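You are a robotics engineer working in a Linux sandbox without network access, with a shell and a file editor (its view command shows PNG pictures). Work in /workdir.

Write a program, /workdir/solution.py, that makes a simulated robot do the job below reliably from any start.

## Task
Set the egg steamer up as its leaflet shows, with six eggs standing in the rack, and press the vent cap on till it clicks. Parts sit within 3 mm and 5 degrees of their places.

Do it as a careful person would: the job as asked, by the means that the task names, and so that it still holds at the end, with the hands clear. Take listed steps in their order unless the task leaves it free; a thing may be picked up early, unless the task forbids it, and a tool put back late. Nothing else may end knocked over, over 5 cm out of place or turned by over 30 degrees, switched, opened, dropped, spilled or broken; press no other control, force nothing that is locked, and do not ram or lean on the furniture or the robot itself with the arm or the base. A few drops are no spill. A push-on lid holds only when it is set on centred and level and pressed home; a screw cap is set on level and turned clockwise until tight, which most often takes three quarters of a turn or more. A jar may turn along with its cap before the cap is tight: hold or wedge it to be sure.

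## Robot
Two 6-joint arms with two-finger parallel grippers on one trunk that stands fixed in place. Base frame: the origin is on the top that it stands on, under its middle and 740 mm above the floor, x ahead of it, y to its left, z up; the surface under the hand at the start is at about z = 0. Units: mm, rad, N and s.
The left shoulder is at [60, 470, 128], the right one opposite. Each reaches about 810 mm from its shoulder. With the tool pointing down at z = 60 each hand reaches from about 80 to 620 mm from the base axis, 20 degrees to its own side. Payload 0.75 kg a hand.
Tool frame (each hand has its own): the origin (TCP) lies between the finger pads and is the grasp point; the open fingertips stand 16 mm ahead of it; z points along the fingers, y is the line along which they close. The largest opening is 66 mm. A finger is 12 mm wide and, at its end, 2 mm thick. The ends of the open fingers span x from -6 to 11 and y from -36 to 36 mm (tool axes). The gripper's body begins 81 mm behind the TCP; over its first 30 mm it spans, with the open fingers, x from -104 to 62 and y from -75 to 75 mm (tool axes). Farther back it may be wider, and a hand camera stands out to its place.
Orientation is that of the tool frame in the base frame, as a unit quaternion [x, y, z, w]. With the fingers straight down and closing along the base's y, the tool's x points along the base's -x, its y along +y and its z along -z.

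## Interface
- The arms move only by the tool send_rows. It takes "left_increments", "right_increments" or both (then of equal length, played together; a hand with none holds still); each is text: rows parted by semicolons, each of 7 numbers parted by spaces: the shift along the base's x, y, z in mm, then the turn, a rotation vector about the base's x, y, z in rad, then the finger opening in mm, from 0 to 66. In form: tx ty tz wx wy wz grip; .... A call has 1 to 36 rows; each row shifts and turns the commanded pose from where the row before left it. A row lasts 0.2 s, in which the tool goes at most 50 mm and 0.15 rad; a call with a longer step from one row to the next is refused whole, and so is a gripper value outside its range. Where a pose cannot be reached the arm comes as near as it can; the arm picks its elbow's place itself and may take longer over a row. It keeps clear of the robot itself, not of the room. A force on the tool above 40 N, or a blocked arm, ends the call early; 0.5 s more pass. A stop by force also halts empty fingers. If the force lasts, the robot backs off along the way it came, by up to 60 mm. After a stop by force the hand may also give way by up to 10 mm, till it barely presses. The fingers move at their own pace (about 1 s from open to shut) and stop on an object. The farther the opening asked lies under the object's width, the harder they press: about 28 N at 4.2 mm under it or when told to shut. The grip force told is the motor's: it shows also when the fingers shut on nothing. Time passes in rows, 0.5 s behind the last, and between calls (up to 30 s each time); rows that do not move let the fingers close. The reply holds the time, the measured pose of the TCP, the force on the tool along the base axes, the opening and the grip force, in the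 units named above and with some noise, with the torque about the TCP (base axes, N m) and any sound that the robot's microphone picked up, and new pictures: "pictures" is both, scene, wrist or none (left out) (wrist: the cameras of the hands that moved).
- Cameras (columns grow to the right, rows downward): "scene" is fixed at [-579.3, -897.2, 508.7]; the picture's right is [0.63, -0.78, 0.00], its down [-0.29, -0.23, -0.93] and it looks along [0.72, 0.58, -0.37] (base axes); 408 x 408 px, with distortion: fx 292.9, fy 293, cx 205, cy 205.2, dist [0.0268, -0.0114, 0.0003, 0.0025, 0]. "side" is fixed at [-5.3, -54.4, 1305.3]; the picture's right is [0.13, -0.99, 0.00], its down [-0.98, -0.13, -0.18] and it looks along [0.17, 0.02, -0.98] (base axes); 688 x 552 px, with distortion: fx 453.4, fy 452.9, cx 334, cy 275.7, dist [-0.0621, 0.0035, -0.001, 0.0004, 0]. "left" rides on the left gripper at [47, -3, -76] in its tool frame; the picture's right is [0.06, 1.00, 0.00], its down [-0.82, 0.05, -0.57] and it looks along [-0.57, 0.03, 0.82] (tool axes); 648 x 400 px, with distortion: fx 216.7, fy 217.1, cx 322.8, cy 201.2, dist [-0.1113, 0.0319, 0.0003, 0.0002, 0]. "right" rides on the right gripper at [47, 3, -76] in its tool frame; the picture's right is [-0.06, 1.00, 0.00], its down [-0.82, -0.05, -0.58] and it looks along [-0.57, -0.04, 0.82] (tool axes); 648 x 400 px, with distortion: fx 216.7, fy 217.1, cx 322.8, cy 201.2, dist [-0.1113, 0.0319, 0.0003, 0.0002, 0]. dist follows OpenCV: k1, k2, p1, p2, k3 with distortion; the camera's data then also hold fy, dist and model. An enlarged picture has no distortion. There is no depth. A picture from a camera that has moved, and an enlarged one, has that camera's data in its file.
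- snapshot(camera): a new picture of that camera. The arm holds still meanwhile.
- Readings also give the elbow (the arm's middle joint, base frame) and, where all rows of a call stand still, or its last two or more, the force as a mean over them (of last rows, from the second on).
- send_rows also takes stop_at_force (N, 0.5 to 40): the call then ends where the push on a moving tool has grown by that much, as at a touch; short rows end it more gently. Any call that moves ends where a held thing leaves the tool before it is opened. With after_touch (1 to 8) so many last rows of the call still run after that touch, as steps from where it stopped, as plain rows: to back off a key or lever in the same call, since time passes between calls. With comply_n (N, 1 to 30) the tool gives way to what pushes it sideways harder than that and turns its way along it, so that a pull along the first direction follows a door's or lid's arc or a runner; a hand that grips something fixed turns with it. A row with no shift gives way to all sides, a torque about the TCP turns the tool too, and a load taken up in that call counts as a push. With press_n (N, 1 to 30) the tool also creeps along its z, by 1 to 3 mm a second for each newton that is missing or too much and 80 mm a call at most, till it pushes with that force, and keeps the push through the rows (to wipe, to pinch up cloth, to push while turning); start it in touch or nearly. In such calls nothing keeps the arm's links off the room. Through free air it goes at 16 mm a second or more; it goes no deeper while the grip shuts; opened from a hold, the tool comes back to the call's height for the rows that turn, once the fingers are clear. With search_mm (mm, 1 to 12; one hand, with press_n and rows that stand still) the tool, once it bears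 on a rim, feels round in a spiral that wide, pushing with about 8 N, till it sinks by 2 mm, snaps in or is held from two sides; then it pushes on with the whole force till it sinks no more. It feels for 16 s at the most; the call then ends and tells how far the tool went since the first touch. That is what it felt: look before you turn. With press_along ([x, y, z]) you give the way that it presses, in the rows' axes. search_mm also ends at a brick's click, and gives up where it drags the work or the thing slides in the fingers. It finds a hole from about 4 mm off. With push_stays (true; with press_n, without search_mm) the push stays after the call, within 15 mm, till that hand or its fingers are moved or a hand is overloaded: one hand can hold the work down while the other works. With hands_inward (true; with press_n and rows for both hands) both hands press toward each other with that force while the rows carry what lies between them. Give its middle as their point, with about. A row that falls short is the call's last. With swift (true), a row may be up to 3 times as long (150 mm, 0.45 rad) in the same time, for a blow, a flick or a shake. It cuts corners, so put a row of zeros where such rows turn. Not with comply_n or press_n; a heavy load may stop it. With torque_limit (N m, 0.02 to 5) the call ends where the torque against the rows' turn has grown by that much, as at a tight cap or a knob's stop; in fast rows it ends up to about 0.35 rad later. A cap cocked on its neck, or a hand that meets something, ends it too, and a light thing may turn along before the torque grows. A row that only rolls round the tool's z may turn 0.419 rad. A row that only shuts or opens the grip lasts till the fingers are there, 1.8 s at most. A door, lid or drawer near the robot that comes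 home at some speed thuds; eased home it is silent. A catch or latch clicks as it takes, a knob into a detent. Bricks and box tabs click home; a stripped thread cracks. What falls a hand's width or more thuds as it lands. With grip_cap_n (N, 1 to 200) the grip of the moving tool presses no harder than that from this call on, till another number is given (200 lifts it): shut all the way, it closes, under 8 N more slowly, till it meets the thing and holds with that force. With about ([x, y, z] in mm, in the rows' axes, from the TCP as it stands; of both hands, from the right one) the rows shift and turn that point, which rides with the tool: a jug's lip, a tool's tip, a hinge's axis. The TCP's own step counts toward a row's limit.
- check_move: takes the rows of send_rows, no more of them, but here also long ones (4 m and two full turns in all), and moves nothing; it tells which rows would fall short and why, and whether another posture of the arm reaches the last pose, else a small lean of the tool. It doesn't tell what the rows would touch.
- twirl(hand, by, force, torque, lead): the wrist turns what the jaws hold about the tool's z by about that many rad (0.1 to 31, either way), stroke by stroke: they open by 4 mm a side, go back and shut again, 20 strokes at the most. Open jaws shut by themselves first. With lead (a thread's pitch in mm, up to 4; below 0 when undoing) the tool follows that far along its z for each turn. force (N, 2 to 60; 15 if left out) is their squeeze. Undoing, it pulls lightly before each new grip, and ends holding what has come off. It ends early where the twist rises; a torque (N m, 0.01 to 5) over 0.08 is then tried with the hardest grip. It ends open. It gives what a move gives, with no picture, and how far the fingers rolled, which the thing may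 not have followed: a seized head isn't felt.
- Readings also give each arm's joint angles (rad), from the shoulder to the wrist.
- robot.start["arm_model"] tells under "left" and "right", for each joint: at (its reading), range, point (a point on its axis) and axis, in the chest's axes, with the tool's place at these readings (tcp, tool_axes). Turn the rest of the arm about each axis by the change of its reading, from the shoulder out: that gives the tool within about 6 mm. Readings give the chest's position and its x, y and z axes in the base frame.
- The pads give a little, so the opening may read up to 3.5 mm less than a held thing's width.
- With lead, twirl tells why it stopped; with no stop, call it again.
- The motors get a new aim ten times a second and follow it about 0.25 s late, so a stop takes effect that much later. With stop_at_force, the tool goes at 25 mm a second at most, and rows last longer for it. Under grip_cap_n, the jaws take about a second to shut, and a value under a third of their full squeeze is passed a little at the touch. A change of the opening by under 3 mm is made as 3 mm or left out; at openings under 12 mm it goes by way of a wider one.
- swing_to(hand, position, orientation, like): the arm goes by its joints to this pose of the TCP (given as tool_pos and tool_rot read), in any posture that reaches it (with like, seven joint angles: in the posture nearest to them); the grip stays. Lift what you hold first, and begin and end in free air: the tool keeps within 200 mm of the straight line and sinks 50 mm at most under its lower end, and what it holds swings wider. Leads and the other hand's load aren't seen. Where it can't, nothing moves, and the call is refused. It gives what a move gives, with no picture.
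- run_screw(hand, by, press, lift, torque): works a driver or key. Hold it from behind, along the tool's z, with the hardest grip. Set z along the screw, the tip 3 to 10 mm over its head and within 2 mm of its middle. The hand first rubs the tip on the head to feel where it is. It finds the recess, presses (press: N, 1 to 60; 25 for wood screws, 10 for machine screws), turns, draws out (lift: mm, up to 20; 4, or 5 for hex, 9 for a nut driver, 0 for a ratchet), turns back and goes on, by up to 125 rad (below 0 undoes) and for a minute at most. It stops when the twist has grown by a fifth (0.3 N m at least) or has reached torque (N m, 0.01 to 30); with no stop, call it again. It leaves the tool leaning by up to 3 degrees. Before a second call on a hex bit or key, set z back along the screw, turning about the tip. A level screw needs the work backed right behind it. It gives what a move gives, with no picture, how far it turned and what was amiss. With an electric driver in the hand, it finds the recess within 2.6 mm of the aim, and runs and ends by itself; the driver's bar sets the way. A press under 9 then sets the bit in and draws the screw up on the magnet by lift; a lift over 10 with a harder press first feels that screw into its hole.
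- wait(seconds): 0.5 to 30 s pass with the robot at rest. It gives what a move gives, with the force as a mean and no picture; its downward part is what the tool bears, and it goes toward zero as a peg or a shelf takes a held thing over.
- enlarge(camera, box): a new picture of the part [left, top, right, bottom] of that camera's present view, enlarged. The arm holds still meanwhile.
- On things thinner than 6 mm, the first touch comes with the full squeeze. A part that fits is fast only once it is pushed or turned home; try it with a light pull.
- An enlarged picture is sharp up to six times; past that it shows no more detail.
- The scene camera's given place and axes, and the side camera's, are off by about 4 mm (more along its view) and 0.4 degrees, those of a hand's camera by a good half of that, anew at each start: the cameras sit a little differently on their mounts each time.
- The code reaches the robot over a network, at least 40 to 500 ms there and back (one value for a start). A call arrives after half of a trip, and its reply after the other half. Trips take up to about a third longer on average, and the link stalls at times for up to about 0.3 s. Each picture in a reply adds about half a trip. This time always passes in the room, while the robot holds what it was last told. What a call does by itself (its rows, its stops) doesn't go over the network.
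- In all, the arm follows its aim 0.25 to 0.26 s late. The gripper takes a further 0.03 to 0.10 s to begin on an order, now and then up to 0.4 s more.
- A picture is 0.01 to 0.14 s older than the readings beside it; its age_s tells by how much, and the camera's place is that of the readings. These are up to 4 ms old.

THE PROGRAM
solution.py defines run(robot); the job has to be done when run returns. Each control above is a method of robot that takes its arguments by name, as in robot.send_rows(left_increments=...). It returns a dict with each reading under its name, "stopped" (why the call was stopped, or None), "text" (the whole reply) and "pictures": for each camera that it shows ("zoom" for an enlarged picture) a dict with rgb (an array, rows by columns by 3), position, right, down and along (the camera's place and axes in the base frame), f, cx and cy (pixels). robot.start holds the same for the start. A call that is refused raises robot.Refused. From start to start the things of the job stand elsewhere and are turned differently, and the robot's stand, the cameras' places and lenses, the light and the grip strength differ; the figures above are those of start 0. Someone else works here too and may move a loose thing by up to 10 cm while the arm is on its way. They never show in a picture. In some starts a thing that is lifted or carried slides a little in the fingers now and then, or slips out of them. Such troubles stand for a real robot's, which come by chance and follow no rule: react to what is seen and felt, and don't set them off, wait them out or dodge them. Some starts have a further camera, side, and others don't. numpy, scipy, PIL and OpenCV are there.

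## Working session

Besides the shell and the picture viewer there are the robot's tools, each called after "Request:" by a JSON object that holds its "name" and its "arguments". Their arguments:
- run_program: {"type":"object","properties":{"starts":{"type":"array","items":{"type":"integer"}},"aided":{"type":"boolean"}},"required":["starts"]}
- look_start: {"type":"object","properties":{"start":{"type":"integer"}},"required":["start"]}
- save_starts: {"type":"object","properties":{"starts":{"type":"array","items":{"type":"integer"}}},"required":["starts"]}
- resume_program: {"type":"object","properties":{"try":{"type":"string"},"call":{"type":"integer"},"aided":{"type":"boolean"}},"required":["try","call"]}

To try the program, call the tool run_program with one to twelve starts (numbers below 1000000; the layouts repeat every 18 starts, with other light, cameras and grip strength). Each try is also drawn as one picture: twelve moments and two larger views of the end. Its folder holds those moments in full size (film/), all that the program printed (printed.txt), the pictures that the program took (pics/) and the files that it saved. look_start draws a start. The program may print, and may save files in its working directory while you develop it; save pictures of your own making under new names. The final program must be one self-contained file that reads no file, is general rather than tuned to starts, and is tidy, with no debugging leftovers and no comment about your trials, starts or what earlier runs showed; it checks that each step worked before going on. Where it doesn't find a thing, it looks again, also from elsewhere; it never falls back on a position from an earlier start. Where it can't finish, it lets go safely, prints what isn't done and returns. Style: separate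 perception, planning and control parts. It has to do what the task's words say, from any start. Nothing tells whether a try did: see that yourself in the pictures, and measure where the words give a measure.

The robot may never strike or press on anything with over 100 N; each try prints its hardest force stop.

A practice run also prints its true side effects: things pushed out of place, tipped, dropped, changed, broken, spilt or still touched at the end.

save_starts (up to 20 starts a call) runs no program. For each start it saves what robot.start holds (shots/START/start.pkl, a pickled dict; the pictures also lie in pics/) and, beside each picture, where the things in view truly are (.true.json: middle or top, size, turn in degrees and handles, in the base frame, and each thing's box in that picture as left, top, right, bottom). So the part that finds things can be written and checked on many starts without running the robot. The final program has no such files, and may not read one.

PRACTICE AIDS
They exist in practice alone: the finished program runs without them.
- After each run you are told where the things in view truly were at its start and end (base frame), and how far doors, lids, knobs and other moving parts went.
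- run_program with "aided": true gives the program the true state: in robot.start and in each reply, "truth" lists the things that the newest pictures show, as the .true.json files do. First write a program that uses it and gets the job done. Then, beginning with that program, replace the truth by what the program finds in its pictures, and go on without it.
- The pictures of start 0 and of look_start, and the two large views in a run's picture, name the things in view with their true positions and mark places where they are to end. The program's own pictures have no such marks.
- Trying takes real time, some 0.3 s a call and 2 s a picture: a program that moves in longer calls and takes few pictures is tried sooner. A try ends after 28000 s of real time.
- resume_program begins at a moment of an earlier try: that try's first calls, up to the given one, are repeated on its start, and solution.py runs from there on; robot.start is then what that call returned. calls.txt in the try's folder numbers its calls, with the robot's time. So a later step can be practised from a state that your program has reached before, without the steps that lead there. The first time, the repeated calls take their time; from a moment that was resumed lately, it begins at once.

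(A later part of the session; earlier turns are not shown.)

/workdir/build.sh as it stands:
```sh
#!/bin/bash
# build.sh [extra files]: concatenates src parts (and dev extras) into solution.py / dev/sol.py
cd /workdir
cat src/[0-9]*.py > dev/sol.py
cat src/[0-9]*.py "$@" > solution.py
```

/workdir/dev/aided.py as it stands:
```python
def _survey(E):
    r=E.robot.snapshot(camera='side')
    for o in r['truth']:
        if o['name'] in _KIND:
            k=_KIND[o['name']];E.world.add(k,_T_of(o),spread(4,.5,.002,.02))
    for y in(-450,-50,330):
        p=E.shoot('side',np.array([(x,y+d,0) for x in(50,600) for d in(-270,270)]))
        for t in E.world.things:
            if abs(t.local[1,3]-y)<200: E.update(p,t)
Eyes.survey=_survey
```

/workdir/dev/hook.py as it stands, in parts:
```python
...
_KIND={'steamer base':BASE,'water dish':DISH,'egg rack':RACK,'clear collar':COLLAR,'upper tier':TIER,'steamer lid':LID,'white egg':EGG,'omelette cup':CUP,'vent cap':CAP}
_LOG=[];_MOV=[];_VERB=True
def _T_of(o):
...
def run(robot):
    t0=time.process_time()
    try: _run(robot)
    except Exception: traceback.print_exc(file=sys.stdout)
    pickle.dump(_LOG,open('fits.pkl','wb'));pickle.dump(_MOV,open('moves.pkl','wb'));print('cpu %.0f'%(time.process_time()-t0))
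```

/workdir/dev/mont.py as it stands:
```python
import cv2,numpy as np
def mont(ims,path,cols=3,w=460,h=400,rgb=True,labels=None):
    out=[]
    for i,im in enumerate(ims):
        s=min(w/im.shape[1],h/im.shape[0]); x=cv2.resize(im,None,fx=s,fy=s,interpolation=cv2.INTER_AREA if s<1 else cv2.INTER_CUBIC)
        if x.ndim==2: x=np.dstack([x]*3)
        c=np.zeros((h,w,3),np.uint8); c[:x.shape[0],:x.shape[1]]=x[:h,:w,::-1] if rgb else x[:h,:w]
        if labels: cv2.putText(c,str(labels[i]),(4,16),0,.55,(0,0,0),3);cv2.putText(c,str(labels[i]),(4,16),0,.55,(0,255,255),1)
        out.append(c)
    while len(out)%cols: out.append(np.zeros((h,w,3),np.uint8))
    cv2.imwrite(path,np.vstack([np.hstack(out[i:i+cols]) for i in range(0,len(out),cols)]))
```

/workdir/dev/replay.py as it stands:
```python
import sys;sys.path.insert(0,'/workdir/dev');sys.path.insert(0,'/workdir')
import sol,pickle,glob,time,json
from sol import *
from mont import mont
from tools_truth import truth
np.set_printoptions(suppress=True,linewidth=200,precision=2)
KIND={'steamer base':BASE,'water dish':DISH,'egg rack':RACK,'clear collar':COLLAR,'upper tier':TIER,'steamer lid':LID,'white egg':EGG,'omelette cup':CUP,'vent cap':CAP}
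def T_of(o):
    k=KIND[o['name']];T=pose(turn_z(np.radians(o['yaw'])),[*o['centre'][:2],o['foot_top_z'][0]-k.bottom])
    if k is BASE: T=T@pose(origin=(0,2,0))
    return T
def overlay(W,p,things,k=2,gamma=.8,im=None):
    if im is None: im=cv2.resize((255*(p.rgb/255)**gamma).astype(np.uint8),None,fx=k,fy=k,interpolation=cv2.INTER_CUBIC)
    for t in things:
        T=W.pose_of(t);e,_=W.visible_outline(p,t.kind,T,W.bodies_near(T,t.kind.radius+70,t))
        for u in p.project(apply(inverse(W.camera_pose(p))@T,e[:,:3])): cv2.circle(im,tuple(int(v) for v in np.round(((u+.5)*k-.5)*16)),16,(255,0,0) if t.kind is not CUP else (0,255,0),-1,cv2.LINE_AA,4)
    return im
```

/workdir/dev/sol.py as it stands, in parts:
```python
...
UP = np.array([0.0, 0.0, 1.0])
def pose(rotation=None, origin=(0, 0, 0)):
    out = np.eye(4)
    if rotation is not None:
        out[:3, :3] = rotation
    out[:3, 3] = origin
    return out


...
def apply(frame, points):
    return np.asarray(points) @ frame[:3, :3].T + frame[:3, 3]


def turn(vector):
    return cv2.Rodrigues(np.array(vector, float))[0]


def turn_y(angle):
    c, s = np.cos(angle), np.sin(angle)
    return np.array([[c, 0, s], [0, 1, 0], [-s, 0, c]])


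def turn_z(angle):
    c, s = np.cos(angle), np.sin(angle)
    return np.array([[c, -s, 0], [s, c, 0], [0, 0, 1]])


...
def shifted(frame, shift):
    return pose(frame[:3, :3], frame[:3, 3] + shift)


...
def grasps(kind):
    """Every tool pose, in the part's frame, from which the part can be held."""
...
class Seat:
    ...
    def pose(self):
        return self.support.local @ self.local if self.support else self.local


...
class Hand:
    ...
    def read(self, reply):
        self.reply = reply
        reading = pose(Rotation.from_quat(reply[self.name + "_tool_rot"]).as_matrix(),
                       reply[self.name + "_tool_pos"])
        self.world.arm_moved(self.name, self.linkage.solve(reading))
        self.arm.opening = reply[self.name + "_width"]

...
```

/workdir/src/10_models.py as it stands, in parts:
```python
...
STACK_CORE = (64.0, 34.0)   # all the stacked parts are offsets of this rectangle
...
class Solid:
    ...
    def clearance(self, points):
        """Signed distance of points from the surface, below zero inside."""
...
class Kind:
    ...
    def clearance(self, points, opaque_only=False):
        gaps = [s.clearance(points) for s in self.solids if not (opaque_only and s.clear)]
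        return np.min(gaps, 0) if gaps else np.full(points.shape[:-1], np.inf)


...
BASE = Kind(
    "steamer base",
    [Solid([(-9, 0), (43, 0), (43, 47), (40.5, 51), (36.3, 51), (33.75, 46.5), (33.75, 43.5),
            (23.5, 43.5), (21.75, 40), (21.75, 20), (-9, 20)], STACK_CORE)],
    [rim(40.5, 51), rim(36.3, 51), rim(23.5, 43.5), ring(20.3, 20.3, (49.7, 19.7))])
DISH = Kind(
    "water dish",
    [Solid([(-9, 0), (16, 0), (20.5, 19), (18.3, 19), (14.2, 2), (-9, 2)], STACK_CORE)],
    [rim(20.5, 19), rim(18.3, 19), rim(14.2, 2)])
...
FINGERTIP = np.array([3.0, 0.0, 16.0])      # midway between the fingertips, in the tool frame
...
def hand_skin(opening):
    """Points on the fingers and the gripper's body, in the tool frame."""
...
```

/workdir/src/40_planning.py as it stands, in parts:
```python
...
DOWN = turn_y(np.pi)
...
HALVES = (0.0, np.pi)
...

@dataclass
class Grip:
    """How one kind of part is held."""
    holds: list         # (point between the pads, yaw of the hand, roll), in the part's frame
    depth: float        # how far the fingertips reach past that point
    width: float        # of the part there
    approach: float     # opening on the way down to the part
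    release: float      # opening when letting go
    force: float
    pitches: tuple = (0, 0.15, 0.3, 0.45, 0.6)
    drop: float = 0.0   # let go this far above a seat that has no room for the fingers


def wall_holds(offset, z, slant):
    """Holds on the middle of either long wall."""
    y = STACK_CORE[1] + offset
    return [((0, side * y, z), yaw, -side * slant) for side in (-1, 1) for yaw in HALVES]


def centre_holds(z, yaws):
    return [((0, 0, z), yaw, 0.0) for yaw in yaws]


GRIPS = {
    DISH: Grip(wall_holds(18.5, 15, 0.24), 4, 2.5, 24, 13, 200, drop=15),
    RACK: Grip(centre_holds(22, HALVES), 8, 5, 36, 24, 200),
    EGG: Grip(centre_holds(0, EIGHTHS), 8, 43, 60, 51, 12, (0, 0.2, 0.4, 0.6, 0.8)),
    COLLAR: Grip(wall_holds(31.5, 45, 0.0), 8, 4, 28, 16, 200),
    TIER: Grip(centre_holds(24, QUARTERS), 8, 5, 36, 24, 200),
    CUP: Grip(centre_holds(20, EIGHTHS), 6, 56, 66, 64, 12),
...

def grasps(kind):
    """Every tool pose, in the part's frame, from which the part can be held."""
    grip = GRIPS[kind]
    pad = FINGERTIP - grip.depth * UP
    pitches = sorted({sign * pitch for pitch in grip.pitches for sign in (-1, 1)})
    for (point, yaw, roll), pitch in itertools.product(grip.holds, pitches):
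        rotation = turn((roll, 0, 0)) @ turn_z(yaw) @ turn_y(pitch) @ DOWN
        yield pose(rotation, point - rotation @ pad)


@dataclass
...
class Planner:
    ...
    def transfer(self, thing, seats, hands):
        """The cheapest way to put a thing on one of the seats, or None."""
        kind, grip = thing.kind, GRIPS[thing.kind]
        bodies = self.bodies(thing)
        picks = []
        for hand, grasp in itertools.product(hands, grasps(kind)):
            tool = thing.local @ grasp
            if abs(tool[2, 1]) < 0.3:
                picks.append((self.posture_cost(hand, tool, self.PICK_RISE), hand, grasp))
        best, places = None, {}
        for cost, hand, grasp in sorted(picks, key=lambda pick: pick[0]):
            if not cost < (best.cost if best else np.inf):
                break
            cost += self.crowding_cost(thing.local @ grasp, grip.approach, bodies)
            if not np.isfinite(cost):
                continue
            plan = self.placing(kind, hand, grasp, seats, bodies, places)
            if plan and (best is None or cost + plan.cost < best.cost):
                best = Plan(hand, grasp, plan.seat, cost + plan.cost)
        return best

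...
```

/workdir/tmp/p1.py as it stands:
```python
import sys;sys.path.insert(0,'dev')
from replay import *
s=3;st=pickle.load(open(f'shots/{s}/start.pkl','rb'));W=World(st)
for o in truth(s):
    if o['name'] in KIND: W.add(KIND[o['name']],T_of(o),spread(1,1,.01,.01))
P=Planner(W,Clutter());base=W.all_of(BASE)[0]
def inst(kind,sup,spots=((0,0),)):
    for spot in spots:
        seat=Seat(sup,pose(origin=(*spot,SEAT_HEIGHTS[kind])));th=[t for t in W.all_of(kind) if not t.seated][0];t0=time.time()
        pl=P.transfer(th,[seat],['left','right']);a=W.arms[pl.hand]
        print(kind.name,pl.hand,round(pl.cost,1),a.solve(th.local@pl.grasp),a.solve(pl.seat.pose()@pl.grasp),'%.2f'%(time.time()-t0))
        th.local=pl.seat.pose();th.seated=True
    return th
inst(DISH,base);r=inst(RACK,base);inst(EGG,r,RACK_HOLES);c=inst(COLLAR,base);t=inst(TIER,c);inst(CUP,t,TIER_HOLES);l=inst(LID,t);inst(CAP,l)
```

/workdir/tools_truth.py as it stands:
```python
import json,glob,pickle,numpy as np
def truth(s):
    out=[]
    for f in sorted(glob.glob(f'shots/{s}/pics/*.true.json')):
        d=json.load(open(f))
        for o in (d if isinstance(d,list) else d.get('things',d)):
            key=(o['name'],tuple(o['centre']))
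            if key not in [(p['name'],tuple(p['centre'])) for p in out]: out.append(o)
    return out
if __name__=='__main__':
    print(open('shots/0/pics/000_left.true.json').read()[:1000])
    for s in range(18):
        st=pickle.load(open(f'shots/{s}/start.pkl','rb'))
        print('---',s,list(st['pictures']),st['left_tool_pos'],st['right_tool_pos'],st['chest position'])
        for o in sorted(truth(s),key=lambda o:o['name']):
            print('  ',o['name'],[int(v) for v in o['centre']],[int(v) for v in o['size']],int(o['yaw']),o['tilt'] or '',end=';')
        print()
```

```bash
cd /workdir; wc -l src/*.py; cat > tmp/p2.py <<'E'
import sys;sys.path.insert(0,'dev')
from replay import *
for drop in(13,15,17,19):
  for rel in (8,13):
    g=[g for g in grasps(DISH)][4]
    T=shifted(pose(origin=(0,0,20.3))@g,drop*UP);P=apply(T,hand_skin(rel));c=BASE.clearance(P);print(drop,rel,c.min(),P[c.argmin()],P[:,2].min())
E
python3 tmp/p2.py
```

```text
  111 src/00_geometry.py
  282 src/10_models.py
  187 src/20_fitting.py
  278 src/25_world.py
   60 src/30_eyes.py
  216 src/40_planning.py
  104 src/50_control.py
  135 src/60_job.py
 1373 total
13 8 -0.5 [ -5.2  -57.52  42.95] 42.95277694806501
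13 13 -1.5 [ -5.2  -59.95  42.36] 42.35852038199717
15 8 1.5 [ -5.2  -57.52  44.95] 44.95277694806501
15 13 0.75 [ -5.2  -59.95  44.36] 44.35852038199717
17 8 3.5 [ -5.2  -57.52  46.95] 46.95277694806501
17 13 2.75 [ -5.2  -59.95  46.36] 46.35852038199717
19 8 5.5 [ -5.2  -57.52  48.95] 48.95277694806501
19 13 4.75 [ -5.2  -59.95  48.36] 48.35852038199717
```

```bash
cd /workdir; python3 - <<'E'
s=open('src/40_planning.py').read()
a=s.index('def wall_holds');b=s.index('GRIPS = {')
s=s[:a]+'''def wall_holds(offset, z, slant):
    """Holds on the walls, best in the middle of a long one."""
    holds = []
    for quarter, (along, cost) in itertools.product(range(4), ((0, 0), (-12, 6), (12, 6))):
        short = quarter % 2
        wall_frame = pose(turn_z(quarter * np.pi / 2)) @ pose(
            turn((-slant, 0, 0)), (along, STACK_CORE[1 - short] + offset, z))
        holds += [(wall_frame @ pose(turn_z(yaw)), cost + 8 * short) for yaw in HALVES]
    return holds


def centre_holds(z, yaws):
    return [(pose(turn_z(yaw), z * UP), 0) for yaw in yaws]


'''+s[b:]
s=s.replace("holds: list         # (point between the pads, yaw of the hand, roll), in the part's frame","holds: list         # (frame between the pads, which close along its y; cost of that hold)")
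s=s.replace("    depth: float        # how far the fingertips reach past that point","    depth: float        # how far the fingertips reach past that frame")
a=s.index('def grasps');b=s.index('@dataclass\nclass Seat')
s=s[:a]+'''def grasps(kind):
    """Every tool pose, in the part's frame, from which the part can be held, with its cost."""
    grip = GRIPS[kind]
    tool = pose(origin=grip.depth * UP - FINGERTIP)
    pitches = sorted({sign * pitch for pitch in grip.pitches for sign in (-1, 1)})
    for (hold, cost), pitch in itertools.product(grip.holds, pitches):
        yield hold @ pose(turn_y(pitch) @ DOWN) @ tool, cost


'''+s[b:]
s=s.replace("for hand, grasp in itertools.product(hands, grasps(kind)):","for hand, (grasp, cost) in itertools.product(hands, grasps(kind)):")
s=s.replace("picks.append((self.posture_cost","picks.append((cost + self.posture_cost")
s=s.replace("4, 2.5, 24, 13, 200, drop=15","4, 2.5, 14, 13, 200, drop=16.5")
open('src/40_planning.py','w').write(s)
s=open('dev/hook.py').read()
s=s.replace("_LOG=[];","""import builtins
_DEV=open('dev.txt','w')
def print(*a,**k):
    builtins.print(*a,file=_DEV,flush=True)
    if not str(a[0]).startswith('  '): builtins.print(*a)
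_LOG=[];""")
s=s.replace("traceback.print_exc(file=sys.stdout)","print(traceback.format_exc()[-700:])")
open('dev/hook.py','w').write(s)
E
./build.sh dev/hook.py dev/aided.py; python3 tmp/p1.py | head -2
```

```text
water dish left 15.5 [-0.72  0.17  2.17 -0.3   0.67  2.68] [-1.32  0.75  1.19  0.26  1.15  0.15] 0.40
egg rack left 1.9 [-0.51  0.63  1.45 -0.    1.06  1.08] [-1.13  0.85  0.92 -0.    1.38  0.44] 0.05
```

Request:
{"name": "run_program", "arguments": {"starts": [3], "aided": true}}

```text
start 3: the program ran to its end; ended at 615 s after 361 calls; force stops 0; side effects: none; picture: runs/012_start3/film.png
truly, at the start (base frame, mm): steamer base middle [283.0, 0.0, 26.0], turned -90.0 degrees; water dish middle [260.0, 190.0, 10.0], turned 178.0 degrees; egg rack middle [446.0, 257.0, 17.0], turned -91.0 degrees; clear collar middle [248.0, -240.0, 30.0], turned 74.0 degrees; upper tier middle [434.0, -246.0, 18.0], turned -89.0 degrees; omelette cup middle [107.0, -337.0, 13.0], turned 95.0 degrees; omelette cup middle [313.0, -444.0, 13.0], turned 70.0 degrees; steamer lid middle [455.0, 0.0, 32.0], turned -90.0 degrees; white egg middle [295.0, 464.0, 36.0], turned 2.0 degrees; white egg middle [354.0, 466.0, 36.0], turned 2.0 degrees; white egg middle [529.0, 426.0, 28.0], turned -26.0 degrees; white egg middle [279.0, 294.0, 28.0], turned 87.0 degrees; white egg middle [105.0, 274.0, 28.0], turned -37.0 degrees; white egg middle [201.0, 298.0, 28.0], turned -159.0 degrees; vent cap middle [300.0, -523.0, 8.0], turned -33.0 degrees; steamer leaflet middle [639.0, 0.0, 133.0], turned -90.0 degrees
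truly, at the end (base frame, mm): steamer base middle [283.0, 0.0, 26.0], turned -90.0 degrees; water dish middle [285.0, 0.0, 31.0], turned -90.0 degrees; egg rack middle [382.0, 284.0, 17.0], turned -91.0 degrees; clear collar middle [285.0, 0.0, 73.0], turned -90.0 degrees; upper tier middle [285.0, 0.0, 114.0], turned -90.0 degrees; omelette cup middle [284.0, 51.0, 113.0], turned -59.0 degrees; omelette cup middle [284.0, -49.0, 113.0], turned 120.0 degrees; steamer lid middle [284.0, 0.0, 139.0], turned -90.0 degrees; white egg middle [315.0, 61.0, 52.0], turned -45.0 degrees; white egg middle [256.0, -57.0, 52.0], turned -61.0 degrees; white egg middle [314.0, -58.0, 52.0], turned -76.0 degrees; white egg middle [263.0, 12.0, 46.0], turned 176.0 degrees; white egg middle [252.0, 63.0, 49.0], turned -24.0 degrees; white egg middle [313.0, -1.0, 52.0], turned -120.0 degrees; vent cap middle [285.0, 0.0, 170.0], turned -36.0 degrees; whipper bowl middle [280.0, 695.0, 38.0], turned -90.0 degrees
water dish left 15.9 12
egg rack left 1.9 69
egg left 4.0 105
egg left 4.1 143
egg left 4.0 185
egg left 4.2 225
egg left 4.4 265
egg left 8.9 300
clear collar right 2.7 345
upper tier right 2.3 407
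omelette cup right 6.6 447
omelette cup right 3.0 491
lid right 8.6 531
vent cap right 6.0 569
cpu 43
```

```bash
cd /workdir; cat runs/012_start3/dev.txt | grep -v " side " | cut -c1-130
```

```text
water dish left 15.9 12
      bearings 0.66796394096958 [-6.1  1.2 -3. ] [ 0.1  0.8 -0.6]
      #3 left steamer base sc 0.67 seen 0.80 [-0.1  0.5  0.5] [-0.1  0.1 -0.2]
      #3 left water dish sc 0.73 seen 0.56 [0.1 0.1 0.9] [ 0.1 -0.  -0.1]
      #3 left egg rack sc 0.84 seen 0.94 [ 0.  -0.2 -0.8] [-0.1  0.1  0.1]
      #3 left upper tier sc 0.74 seen 0.57 [ 0.1 -0.2  0.2] [0.2 0.  0.1]
      #3 left lid sc 0.55 seen 0.94 [-0.   0.1 -0.4] [-0. -0.  0.]
      bearings 0.6433333153684235 [-1.1  0.8  0.7] [ 0.1 -0.1 -0.1]
      #4 left water dish sc 0.69 seen 0.59 [-0.3  0.5  0.5] [ 0.2  0.  -0. ]
      #4 left egg rack sc 0.67 seen 0.64 [ 0.4  0.  -0.1] [ 0.  -0.  -0.1]
      #4 left lid sc 0.50 seen 0.63 [-0.5 -0.2 -0.2] [ 0.  -0.1 -0.1]
      bearings 0.6040424125398047 [-0.5 -1.3  1.2] [-0.2  0.1 -0.1]
      #5 left steamer base sc 0.61 seen 0.88 [-0.4 -0.3  0.4] [-0.1  0.  -0. ]
      #5 left water dish sc 0.65 seen 0.70 [ 0.3 -0.3 -0. ] [-0.   0.1  0. ]
      #5 left clear collar sc 0.65 seen 1.00 [ 0.3 -0.1 -0.5] [ 0.2 -0.1  0.1]
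      #5 left upper tier sc 0.60 seen 0.86 [-0.1 -0.  -0.1] [0.1 0.  0. ]
      #5 left lid sc 0.52 seen 0.52 [0.  0.1 0.3] [-0.1 -0.1 -0. ]
      #6 left water dish sc 0.72 seen 0.88 [ 0.9 -0.9  0.3] [-0.1  0.   0. ]
      fingers (14,) 14.0 0.1 None 
      #7 left water dish sc 0.63 seen 0.58 [ 0.   0.1 -0.8] [ 0.1  0.1 -0. ]
      fingers (0, 200) 1.6 33.2 None 
      #8 left water dish held sc 0.64 seen 0.30 [-0.2  1.9 -0.9] [ 0.9  0.4 -1. ]
      #9 left water dish held sc 0.55 seen 0.28 [ 0.1  0.4 -0.2] [-0.2 -0.2  0.1]
      #9 left steamer base sc 0.45 seen 0.27 [0.1 0.1 0.3] [0.1 0.  0. ]
      #10 left water dish held sc 0.61 seen 0.28 [ 0.3  0.6 -0.3] [-0.  -0.3  0. ]
      #10 left steamer base sc 0.56 seen 0.12 [ 0.2  0.2 -0.5] [ 0. -0. -0.]
   placed water dish [-0.9  0.2  0.3] [-1.0, 6.1, -0.3]
      fingers (13,) 13.3 0.1 None 
      #11 left water dish sc 0.72 seen 0.91 [-1.4  0.   0.5] [ 0.3 -0.6  0.3]
      #11 left steamer base sc 0.62 seen 0.58 [-0.1 -0.2 -0.8] [-0.1  0.2  0. ]
   seated water dish [-1.3  0.1  1.2] [ 0.3 -0.8  0.3]
egg rack left 1.9 69
      #12 left egg rack sc 0.90 seen 0.87 [-0.3 -0.6  0.3] [-0.1  0.1  0. ]
      fingers (36,) 35.5 0.1 None 
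      #13 left egg rack sc 0.07 seen 0.58 [ 0.2  0.  -0.1] [-0. -0. -0.]
      fingers (0, 200) 0.0 26.2 None 
      #14 left egg rack held sc 0.14 seen 0.35 [ 0.7 -0.6 -1.3] [-1.1 -0.2 -0.4]
      #15 left egg rack held sc 0.25 seen 0.36 [ 5.7 -1.1 -3. ] [ -1.5 -10.4   0.2]
      #15 left steamer base sc 0.77 seen 0.15 [-0.1 -0.  -0.2] [ 0.  0. -0.]
      #16 left egg rack held sc 0.41 seen 0.35 [ 3.3 -0.2 -1.3] [ 0.1 -0.3  0.2]
      #16 left steamer base sc 0.67 seen 0.17 [ 0.6 -0.1  0.8] [-0. -0.  0.]
   placed egg rack [-0.8 -0.2 -2.4] [5.8, -13.5, -1.1]
      fingers (24,) 24.2 0.1 None 
      #17 left egg rack sc 0.29 seen 0.80 [ 0.1 -0.8  2.6] [-0.7  0.8 -0.5]
      #17 left steamer base sc 0.74 seen 0.31 [-0.3  0.4 -1. ] [0.1 0.1 0. ]
   seated egg rack [-0. -0.  0.] [ 0. -0.  0.]
egg left 4.0 105
      #18 left egg sc 0.96 seen 1.00 [ 0.7 -0.3  0.2] [-0. -0.  0.]
      fingers (60,) 60.1 0.1 None 
      #19 left egg sc 0.94 seen 1.00 [0.1 0.1 0.1] [-0.  0.  0.]
      fingers (0, 12) 41.7 9.9 None 
      #20 left egg held sc 0.93 seen 0.69 [-0.2 -0.5 -0.9] [-0.7 -0.1  0. ]
      #21 left egg held sc 0.72 seen 0.69 [ 0.  -0.1 -0.1] [ 0.  -0.2 -0. ]
      #21 left egg rack sc 0.44 seen 0.52 [-4.6  0.7  3.2] [-0.7 -1.1 -0. ]
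      #22 left egg held sc 0.86 seen 0.69 [-0. -0.  0.] [-0.   0.2  0. ]
      #22 left egg rack sc 0.43 seen 0.53 [-4.4 -0.2  2.8] [-0.2 -1.8  0. ]
   placed egg [1.4 0.1 2.9] [-5.4, 12.1, -1.8]
      fingers (51,) 51.1 0.0 None 
      #23 left egg sc 0.15 seen 1.00 [-2.1 -2.4 -0.2] [-0.   0.1 -0. ]
      #23 left egg rack sc 0.35 seen 0.58 [ 6.8 -4.8 -2.3] [-2.1  0.   0. ]
   seated egg [0. 0. 0.] [0. 0. 0.]
egg left 4.1 143
      #24 left egg sc 0.97 seen 1.00 [ 0.1 -0.6  0.3] [-0.  0. -0.]
      fingers (60,) 60.1 0.0 None 
      #25 left egg sc 0.91 seen 1.00 [ 0.4  0.1 -0.3] [-0.  0.  0.]
      fingers (0, 12) 41.0 10.0 None 
      #26 left egg held sc 0.87 seen 0.68 [ 0.4 -0.  -0.1] [-0.1  0.9  0. ]
      #27 left egg held sc 0.76 seen 0.68 [ 0.  -0.1 -0. ] [-0.1  0.2 -0. ]
      #27 left egg rack sc 0.36 seen 0.51 [-0.4 -0.8  5.2] [-0.5 -0.   0.1]
      #28 left egg held sc 0.71 seen 0.70 [-0.  -0.1 -0.2] [ 0.3  0.1 -0. ]
      #28 left egg rack sc 0.36 seen 0.41 [-1.2 -0.   2. ] [-0.4  0.5  0.1]
   placed egg [-0.6 -0.6 -0.9] [8.8, -16.0, -1.1]
      fingers (51,) 50.7 0.1 None 
      #29 left egg sc 0.74 seen 1.00 [-0.5 -0.5 -9. ] [ 0.  -1.5 -0. ]
      #29 left egg rack sc 0.39 seen 0.55 [-1.  -0.5  6.6] [-0.   0.  -0.2]
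   seated egg [-0.4 -0.4 -8. ] [ 0.  -1.4 -0. ]
egg left 4.0 185
      #30 left egg sc 0.97 seen 1.00 [ 0.2 -0.9  0.9] [-0.  0. -0.]
      fingers (60,) 59.7 0.0 None 
      #31 left egg sc 0.92 seen 1.00 [-0.1  0.4 -0.6] [-0. -0.  0.]
      fingers (0, 12) 41.0 9.9 None 
      #32 left egg held sc 0.93 seen 0.66 [-1.  -0.3 -0.3] [ 0.4 -1.  -0. ]
      #33 left egg held sc 0.75 seen 0.66 [-0.1  0.2  2.3] [ 0.4  0.6 -0. ]
      #33 left egg rack sc 0.44 seen 0.46 [-4.2  3.   3.3] [-2.  -0.4  0.3]
      #34 left egg held sc 0.13 seen 0.64 [0.5 0.1 0. ] [0.  0.2 0. ]
      #34 left egg rack sc 0.46 seen 0.33 [-0.3  3.  -0.1] [-1.1  0.2 -0.2]
   placed egg [1.8 0.3 0.9] [2.9, -4.8, -3.4]
      fingers (51,) 51.5 0.0 None 
      #35 left egg sc 0.19 seen 1.00 [-5.2  6.4 -2.4] [-0.3 -0.2  0. ]
      #35 left egg rack sc 0.34 seen 0.62 [0.5 0.1 0.4] [ 0.1 -0.2 -0. ]
   seated egg [0. 0. 0.] [0. 0. 0.]
egg left 4.2 225
      #36 left egg sc 0.98 seen 1.00 [0.3 0.4 0.9] [ 0.1 -0.   0. ]
      fingers (60,) 60.1 0.1 None 
      #37 left egg sc 0.97 seen 1.00 [ 0.1  0.2 -0.5] [-0.  0.  0.]
      fingers (0, 12) 42.1 9.9 None 
      #38 left egg held sc 0.86 seen 0.69 [ 0.1  0.7 -0.1] [ 0.7  0.3 -0. ]
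      #39 left egg held sc 0.80 seen 0.69 [-0.   0.  -0.1] [-0.2  0.2  0. ]
      #39 left egg rack sc 0.31 seen 0.32 [-0.1  0.1  1.4] [-0.1  0.3  0. ]
      #40 left egg held sc 0.81 seen 0.69 [-0.1 -0.   0. ] [ 0.1 -0.3  0. ]
      #40 left egg rack sc 0.46 seen 0.24 [0.8 0.2 2. ] [0.2 0.6 0. ]
   placed egg [ 1.4 -0.3  0.8] [0.7, -1.1, -5.5]
      fingers (51,) 51.1 0.1 None 
      #41 left egg sc 0.65 seen 1.00 [ 0.6  0.1 -3.4] [-1.3 -0.   0. ]
      #41 left egg rack sc 0.43 seen 0.44 [0.2 0.  0.7] [-0.1 -0.  -0.1]
   seated egg [ 0.5  0.1 -3.2] [-1.3 -0.   0. ]
egg left 4.4 265
      #42 left egg sc 0.98 seen 1.00 [-0.2  0.4  0.4] [ 0. -0. -0.]
      fingers (60,) 60.1 0.1 None 
      #43 left egg sc 0.96 seen 1.00 [-0.3  0.2 -0. ] [-0. -0.  0.]
      fingers (0, 12) 42.1 10.0 None 
      #44 left egg held sc 0.91 seen 0.70 [ 0.6 -0.7 -0.4] [-0.1  0.4 -0. ]
      #45 left egg held sc 0.85 seen 0.70 [-0.  -0.  -0.1] [ 0.1  0.  -0. ]
      #45 left egg rack sc 0.16 seen 0.22 [1.  0.1 0.8] [ 0.1 -0.3 -0. ]
      #46 left egg held sc 0.90 seen 0.70 [-0.1 -0.  -0.1] [ 0.   0.2 -0. ]
      #46 left egg rack sc 0.31 seen 0.16 [-0.7 -0.6  0.5] [-0.1  0.  -0.1]
   placed egg [ 0.1 -0.3  0.7] [0.6, -1.8, 3.3]
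      fingers (51,) 51.1 0.0 None 
      #47 left egg sc 0.54 seen 1.00 [-2.1  0.8 -3.1] [-0.6 -0.7 -0. ]
      #47 left egg rack sc 0.30 seen 0.33 [ 0.4 -1.4  1. ] [-0.3 -0.1  0. ]
   seated egg [-2.   0.7 -2.8] [-0.6 -0.7 -0. ]
egg left 8.9 300
      #48 left egg sc 0.92 seen 1.00 [-0.2  0.2 -0.1] [-0.  0. -0.]
      fingers (60,) 60.1 0.2 None 
      #49 left egg sc 0.86 seen 1.00 [ 0.1 -0.  -0.6] [-0.  0. -0.]
      fingers (0, 12) 42.1 9.7 None 
      #50 left egg held sc 0.79 seen 0.73 [ 0.1  0.8 -0.3] [-0.8  0.9 -0.1]
      #51 left egg held sc 0.75 seen 0.73 [-0. -0. -0.] [0.4 0.2 0. ]
      #51 left egg rack sc 0.35 seen 0.23 [ 0.3 -1.6  0.7] [-0.2  0.  -0.1]
      #52 left egg held sc 0.87 seen 0.74 [-0.1 -0.  -0.1] [ 0.3  0.3 -0. ]
      #52 left egg rack sc 0.50 seen 0.14 [ 1.  -0.8  1.3] [ 0.1 -0.1 -0.1]
   placed egg [-0.3 -0.  -1. ] [7.1, -16.8, -0.5]
      fingers (51,) 51.1 0.1 None 
      #53 left egg sc 0.73 seen 0.76 [ -1.   -0.2 -10.8] [-0.3 -1.2 -0. ]
      #53 left egg rack sc 0.57 seen 0.19 [ 0.  -1.9  0.1] [-0.4 -0.1 -0. ]
   seated egg [ -1.    1.5 -10.6] [-0.2 -1.1 -0. ]
clear collar right 2.7 345
      bearings 0.6261721920014716 [-0.5 -1.9 -2.6] [-0.3 -0.2  0.1]
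      #54 right steamer base sc 0.69 seen 0.37 [ 0.1 -0.   0.2] [ 0.1  0.1 -0.1]
      #54 right water dish none
      #54 right egg rack sc 0.40 seen 0.33 [-1.3 -0.9  0.4] [ 0.1 -0.5 -0.1]
      #54 right clear collar sc 0.73 seen 0.68 [-0.1 -0.   0.2] [ 0.  -0.  -0.1]
      #54 right upper tier sc 0.87 seen 1.00 [0.3 0.6 0.4] [-0.1 -0.1  0. ]
      #54 right lid sc 0.62 seen 0.87 [ 0.2 -0.3 -0.2] [ 0.1 -0.1 -0. ]
      bearings 0.6315597176518816 [ 0.2 -1.9 -0.3] [-0.2  0.2 -0.3]
      #55 right clear collar sc 0.81 seen 0.59 [-0.3 -0.1  0.5] [ 0.   0.1 -0.1]
      #55 right upper tier sc 0.85 seen 0.92 [-0.1 -0.5  0.1] [-0.1  0.  -0.1]
      #55 right lid sc 0.56 seen 0.79 [ 0.2 -0.2  0. ] [ 0.  -0.1 -0.1]
      bearings 0.5015401908984597 [0.9 0.9 0.5] [ 0.2 -0.   0. ]
      #56 right steamer base sc 0.77 seen 0.49 [0.6 0.3 0.6] [ 0.1 -0.  -0. ]
      #56 right water dish none
      #56 right egg rack sc 0.45 seen 0.47 [ 0.3 -1.1 -1. ] [-0.1  0.1 -0. ]
      #56 right clear collar sc 0.69 seen 0.66 [ 0.5 -0.4  0.4] [-0.   0.2  0.1]
      #56 right upper tier sc 0.76 seen 0.78 [-0.6  1.2 -0.4] [-0.1  0.   0. ]
      #56 right lid sc 0.55 seen 0.54 [-0.   0.1  0. ] [-0. -0.  0.]
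      #57 right clear collar sc 0.70 seen 0.58 [ 0.  -1.2  0.3] [-0.2 -0.1  0. ]
      fingers (28,) 28.1 0.1 None 
      #58 right clear collar sc 0.73 seen 0.42 [0.1 0.1 0.1] [ 0. -0. -0.]
      fingers (0, 200) 2.7 32.6 None 
      #59 right clear collar held sc 0.72 seen 0.21 [-0.5  0.6 -2.2] [0.8 1.4 0.1]
      #60 right clear collar held sc 0.78 seen 0.21 [ 0.  -0.2 -0. ] [ 0.1 -0.1 -0.1]
      #60 right steamer base sc 0.59 seen 0.23 [ 0.6 -0.3  1.4] [-0.  0. -0.]
      #61 right clear collar held sc 0.79 seen 0.20 [-0.  -0.3 -0.2] [-0.1  0.   0. ]
      #61 right steamer base sc 0.63 seen 0.14 [ 0.9 -0.2  0.1] [ 0.   0.1 -0. ]
   placed clear collar [-1.1 -0.2 -2. ] [-9.2, -14.4, -3.4]
      fingers (16,) 16.4 0.2 None 
      #62 right clear collar sc 0.75 seen 0.59 [ 1.7  0.3 -4. ] [ 0.1 -2.4 -0.4]
      #62 right steamer base sc 0.56 seen 0.33 [-0.9  1.1 -0.2] [ 0.1  0.2 -0.1]
   seated clear collar [ 2.2 -0.7 -3.5] [-0.  -2.6 -0.3]
upper tier right 2.3 407
      #63 right upper tier sc 0.82 seen 0.88 [0.  0.7 1.4] [ 0.  -0.1  0. ]
      fingers (36,) 36.3 0.0 None 
      #64 right upper tier sc 0.80 seen 0.63 [-0.1  0.1  0.3] [-0.1  0.1  0. ]
      fingers (0, 200) 5.1 32.8 None 
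      #65 right upper tier held sc 0.75 seen 0.48 [-0.2  2.3 -0.6] [-0.2  0.1 -0.2]
      #66 right upper tier held sc 0.67 seen 0.48 [ 0.2  0.2 -0. ] [0.1 0.1 0.1]
      #66 right clear collar sc 0.73 seen 0.27 [-1.8 -1.  -0.6] [-0.1  0.8  0.1]
      #67 right upper tier held sc 0.66 seen 0.48 [0.1 0.1 0.1] [ 0.  -0.1 -0.1]
      #67 right clear collar none
   placed upper tier [0.4 0.2 2.8] [3.3, 6.5, 15.4]
      fingers (24,) 24.2 0.1 None 
      #68 right upper tier sc 0.69 seen 0.80 [-0.3  0.1  1.9] [-0.8  2.2  0.2]
      #68 right clear collar none
   seated upper tier [-0.2  0.2  1.8] [-0.8  2.1  0.1]
omelette cup right 6.6 447
      #69 right omelette cup sc 0.95 seen 1.00 [ 0.4 -0.1  1.1] [-0.  0.  0.]
      fingers (66,) 65.5 0.2 None 
      #70 right omelette cup sc 0.95 seen 1.00 [-0.4 -0.6 -0.2] [ 0. -0.  0.]
      fingers (0, 12) 45.6 7.8 None 
      #71 right omelette cup held sc 0.45 seen 0.72 [ 3.   0.6 -3.2] [-1.6 -0.1 -0. ]
      #72 right omelette cup held sc 0.44 seen 0.70 [ 0.4 -4.2 -1.6] [ 1.1 -1.2 -0.1]
      #72 right upper tier sc 0.73 seen 0.52 [-1.6 -0.4  0.5] [ 0.1 -0.1  0.3]
      #73 right omelette cup held sc 0.42 seen 0.72 [-2.1 -1.1 -1.9] [ 1.1 -0.8 -0.1]
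      #73 right upper tier sc 0.74 seen 0.47 [-0.3  0.3  0.6] [ 0.  -0.   0.1]
   placed omelette cup [-0.3  0.9  1.2] [-0.2, 1.0, 7.2]
      fingers (64,) 64.0 0.0 None 
      #74 right omelette cup sc 0.92 seen 1.00 [-0.4  1.   1.8] [ 0.4 -0.  -0. ]
      #74 right upper tier sc 0.70 seen 0.74 [0.1 0.6 0.1] [ 0.1 -0.   0.1]
   seated omelette cup [-0.4  0.4  1.6] [ 0.4 -0.  -0.1]
omelette cup right 3.0 491
      #75 right omelette cup sc 0.92 seen 1.00 [0.1 0.1 0.4] [ 0. -0. -0.]
      fingers (66,) 64.0 0.0 None 
      #76 right omelette cup sc 0.92 seen 1.00 [-0.5 -0.1 -0.2] [0. 0. 0.]
      fingers (0, 12) 46.8 7.3 None 
      #77 right omelette cup held sc 0.40 seen 0.71 [ 0.1  5.4 -0.1] [ 1.1 -1.4 -0. ]
      #78 right omelette cup held sc 0.40 seen 0.69 [-1.2  3.2 -2.2] [-3.  -1.3  0. ]
      #78 right upper tier sc 0.72 seen 0.50 [0.2 0.9 0.7] [ 0.4 -0.   0. ]
      #79 right omelette cup held sc 0.36 seen 0.70 [ 3.1 -1.3  0.5] [ 1.6  0.5 -0. ]
      #79 right upper tier sc 0.70 seen 0.45 [-0.1  0.   0. ] [0.1 0.1 0.1]
   placed omelette cup [-0.8 -0.5  0.6] [-5.6, -9.9, -0.3]
      fingers (64,) 64.0 0.1 None 
      #80 right omelette cup sc 0.90 seen 1.00 [-0.6  0.2  1. ] [ 0.2 -0.1 -0. ]
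      #80 right upper tier sc 0.71 seen 0.54 [0.1 0.3 0.1] [ 0.2  0.1 -0. ]
   seated omelette cup [-0.7 -0.1  0.9] [ 0.  -0.1  0. ]
lid right 8.6 531
      #81 right lid sc 0.52 seen 0.74 [-0.9  0.  -1.9] [-0.2  0.3  0.1]
      fingers (54,) 53.8 0.0 None 
      #82 right lid sc 0.54 seen 0.68 [-0.7  0.8 -0.1] [-0.   0.1  0.1]
      fingers (0, 200) 32.4 32.6 None 
      #83 right lid held sc 0.47 seen 0.48 [-0.  -0.1 -0.4] [ 0.3  0.1 -0. ]
      #84 right lid held sc 0.48 seen 0.48 [0.1 0.  0. ] [ 0.1 -0.1  0. ]
      #84 right upper tier sc 0.54 seen 0.39 [0.6 0.7 0.4] [ 0.1 -0.  -0. ]
      #85 right lid held sc 0.50 seen 0.49 [0.1 0.1 0.1] [ 0.1 -0.2  0. ]
      #85 right upper tier sc 0.47 seen 0.40 [-0.2  0.3  0.5] [0.1 0.1 0. ]
   placed lid [0.6 0.9 1.3] [-1.7, -6.1, 0.3]
      fingers (48,) 48.4 0.0 None 
      #86 right lid sc 0.59 seen 0.74 [0.7 1.5 1.2] [ 0.4 -0.1 -0. ]
      #86 right upper tier sc 0.30 seen 0.54 [0.1 0.5 0.2] [ 0.1  0.  -0. ]
   seated lid [0.6 1.4 1.1] [ 0.4 -0.1 -0. ]
vent cap right 6.0 569
      #87 right vent cap sc 0.71 seen 0.78 [ 0.4 -0.7 -1.3] [ 0.1 -0.   0. ]
      fingers (52,) 51.9 0.0 None 
      #88 right vent cap sc 0.69 seen 0.78 [ 0.7  0.1 -1.3] [0.1 0.  0. ]
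      fingers (0, 200) 28.9 33.1 None 
      #89 right vent cap held sc 0.77 seen 0.42 [ 2.5  0.5 -2.2] [ 0.4 -0.5 -0.1]
      #90 right vent cap held sc 0.73 seen 0.42 [ 0.2  0.1 -0.2] [ 0.2 -0.1  0. ]
      #90 right lid sc 0.61 seen 0.58 [0.6 0.6 0.1] [ 0.  -0.1  0. ]
      #91 right vent cap held sc 0.88 seen 0.42 [-0.1 -0.1  0.1] [0.1 0.1 0. ]
      #91 right lid sc 0.49 seen 0.55 [0.  0.  0.3] [ 0.  -0.1 -0. ]
   placed vent cap [-0.5 -0.  -0.3] [6.6, 12.5, 3.2]
      fingers (44,) 44.1 0.0 None 
      #92 right vent cap sc 0.91 seen 0.58 [-0.4 -0.2 -2.9] [-0.2  1.   0. ]
      #92 right lid sc 0.54 seen 0.68 [-0.9 -0.7 -0.1] [-0.   0.1 -0. ]
   seated vent cap [ 0.4  0.4 -2.6] [-0.2  0.9  0. ]
cpu 43
```

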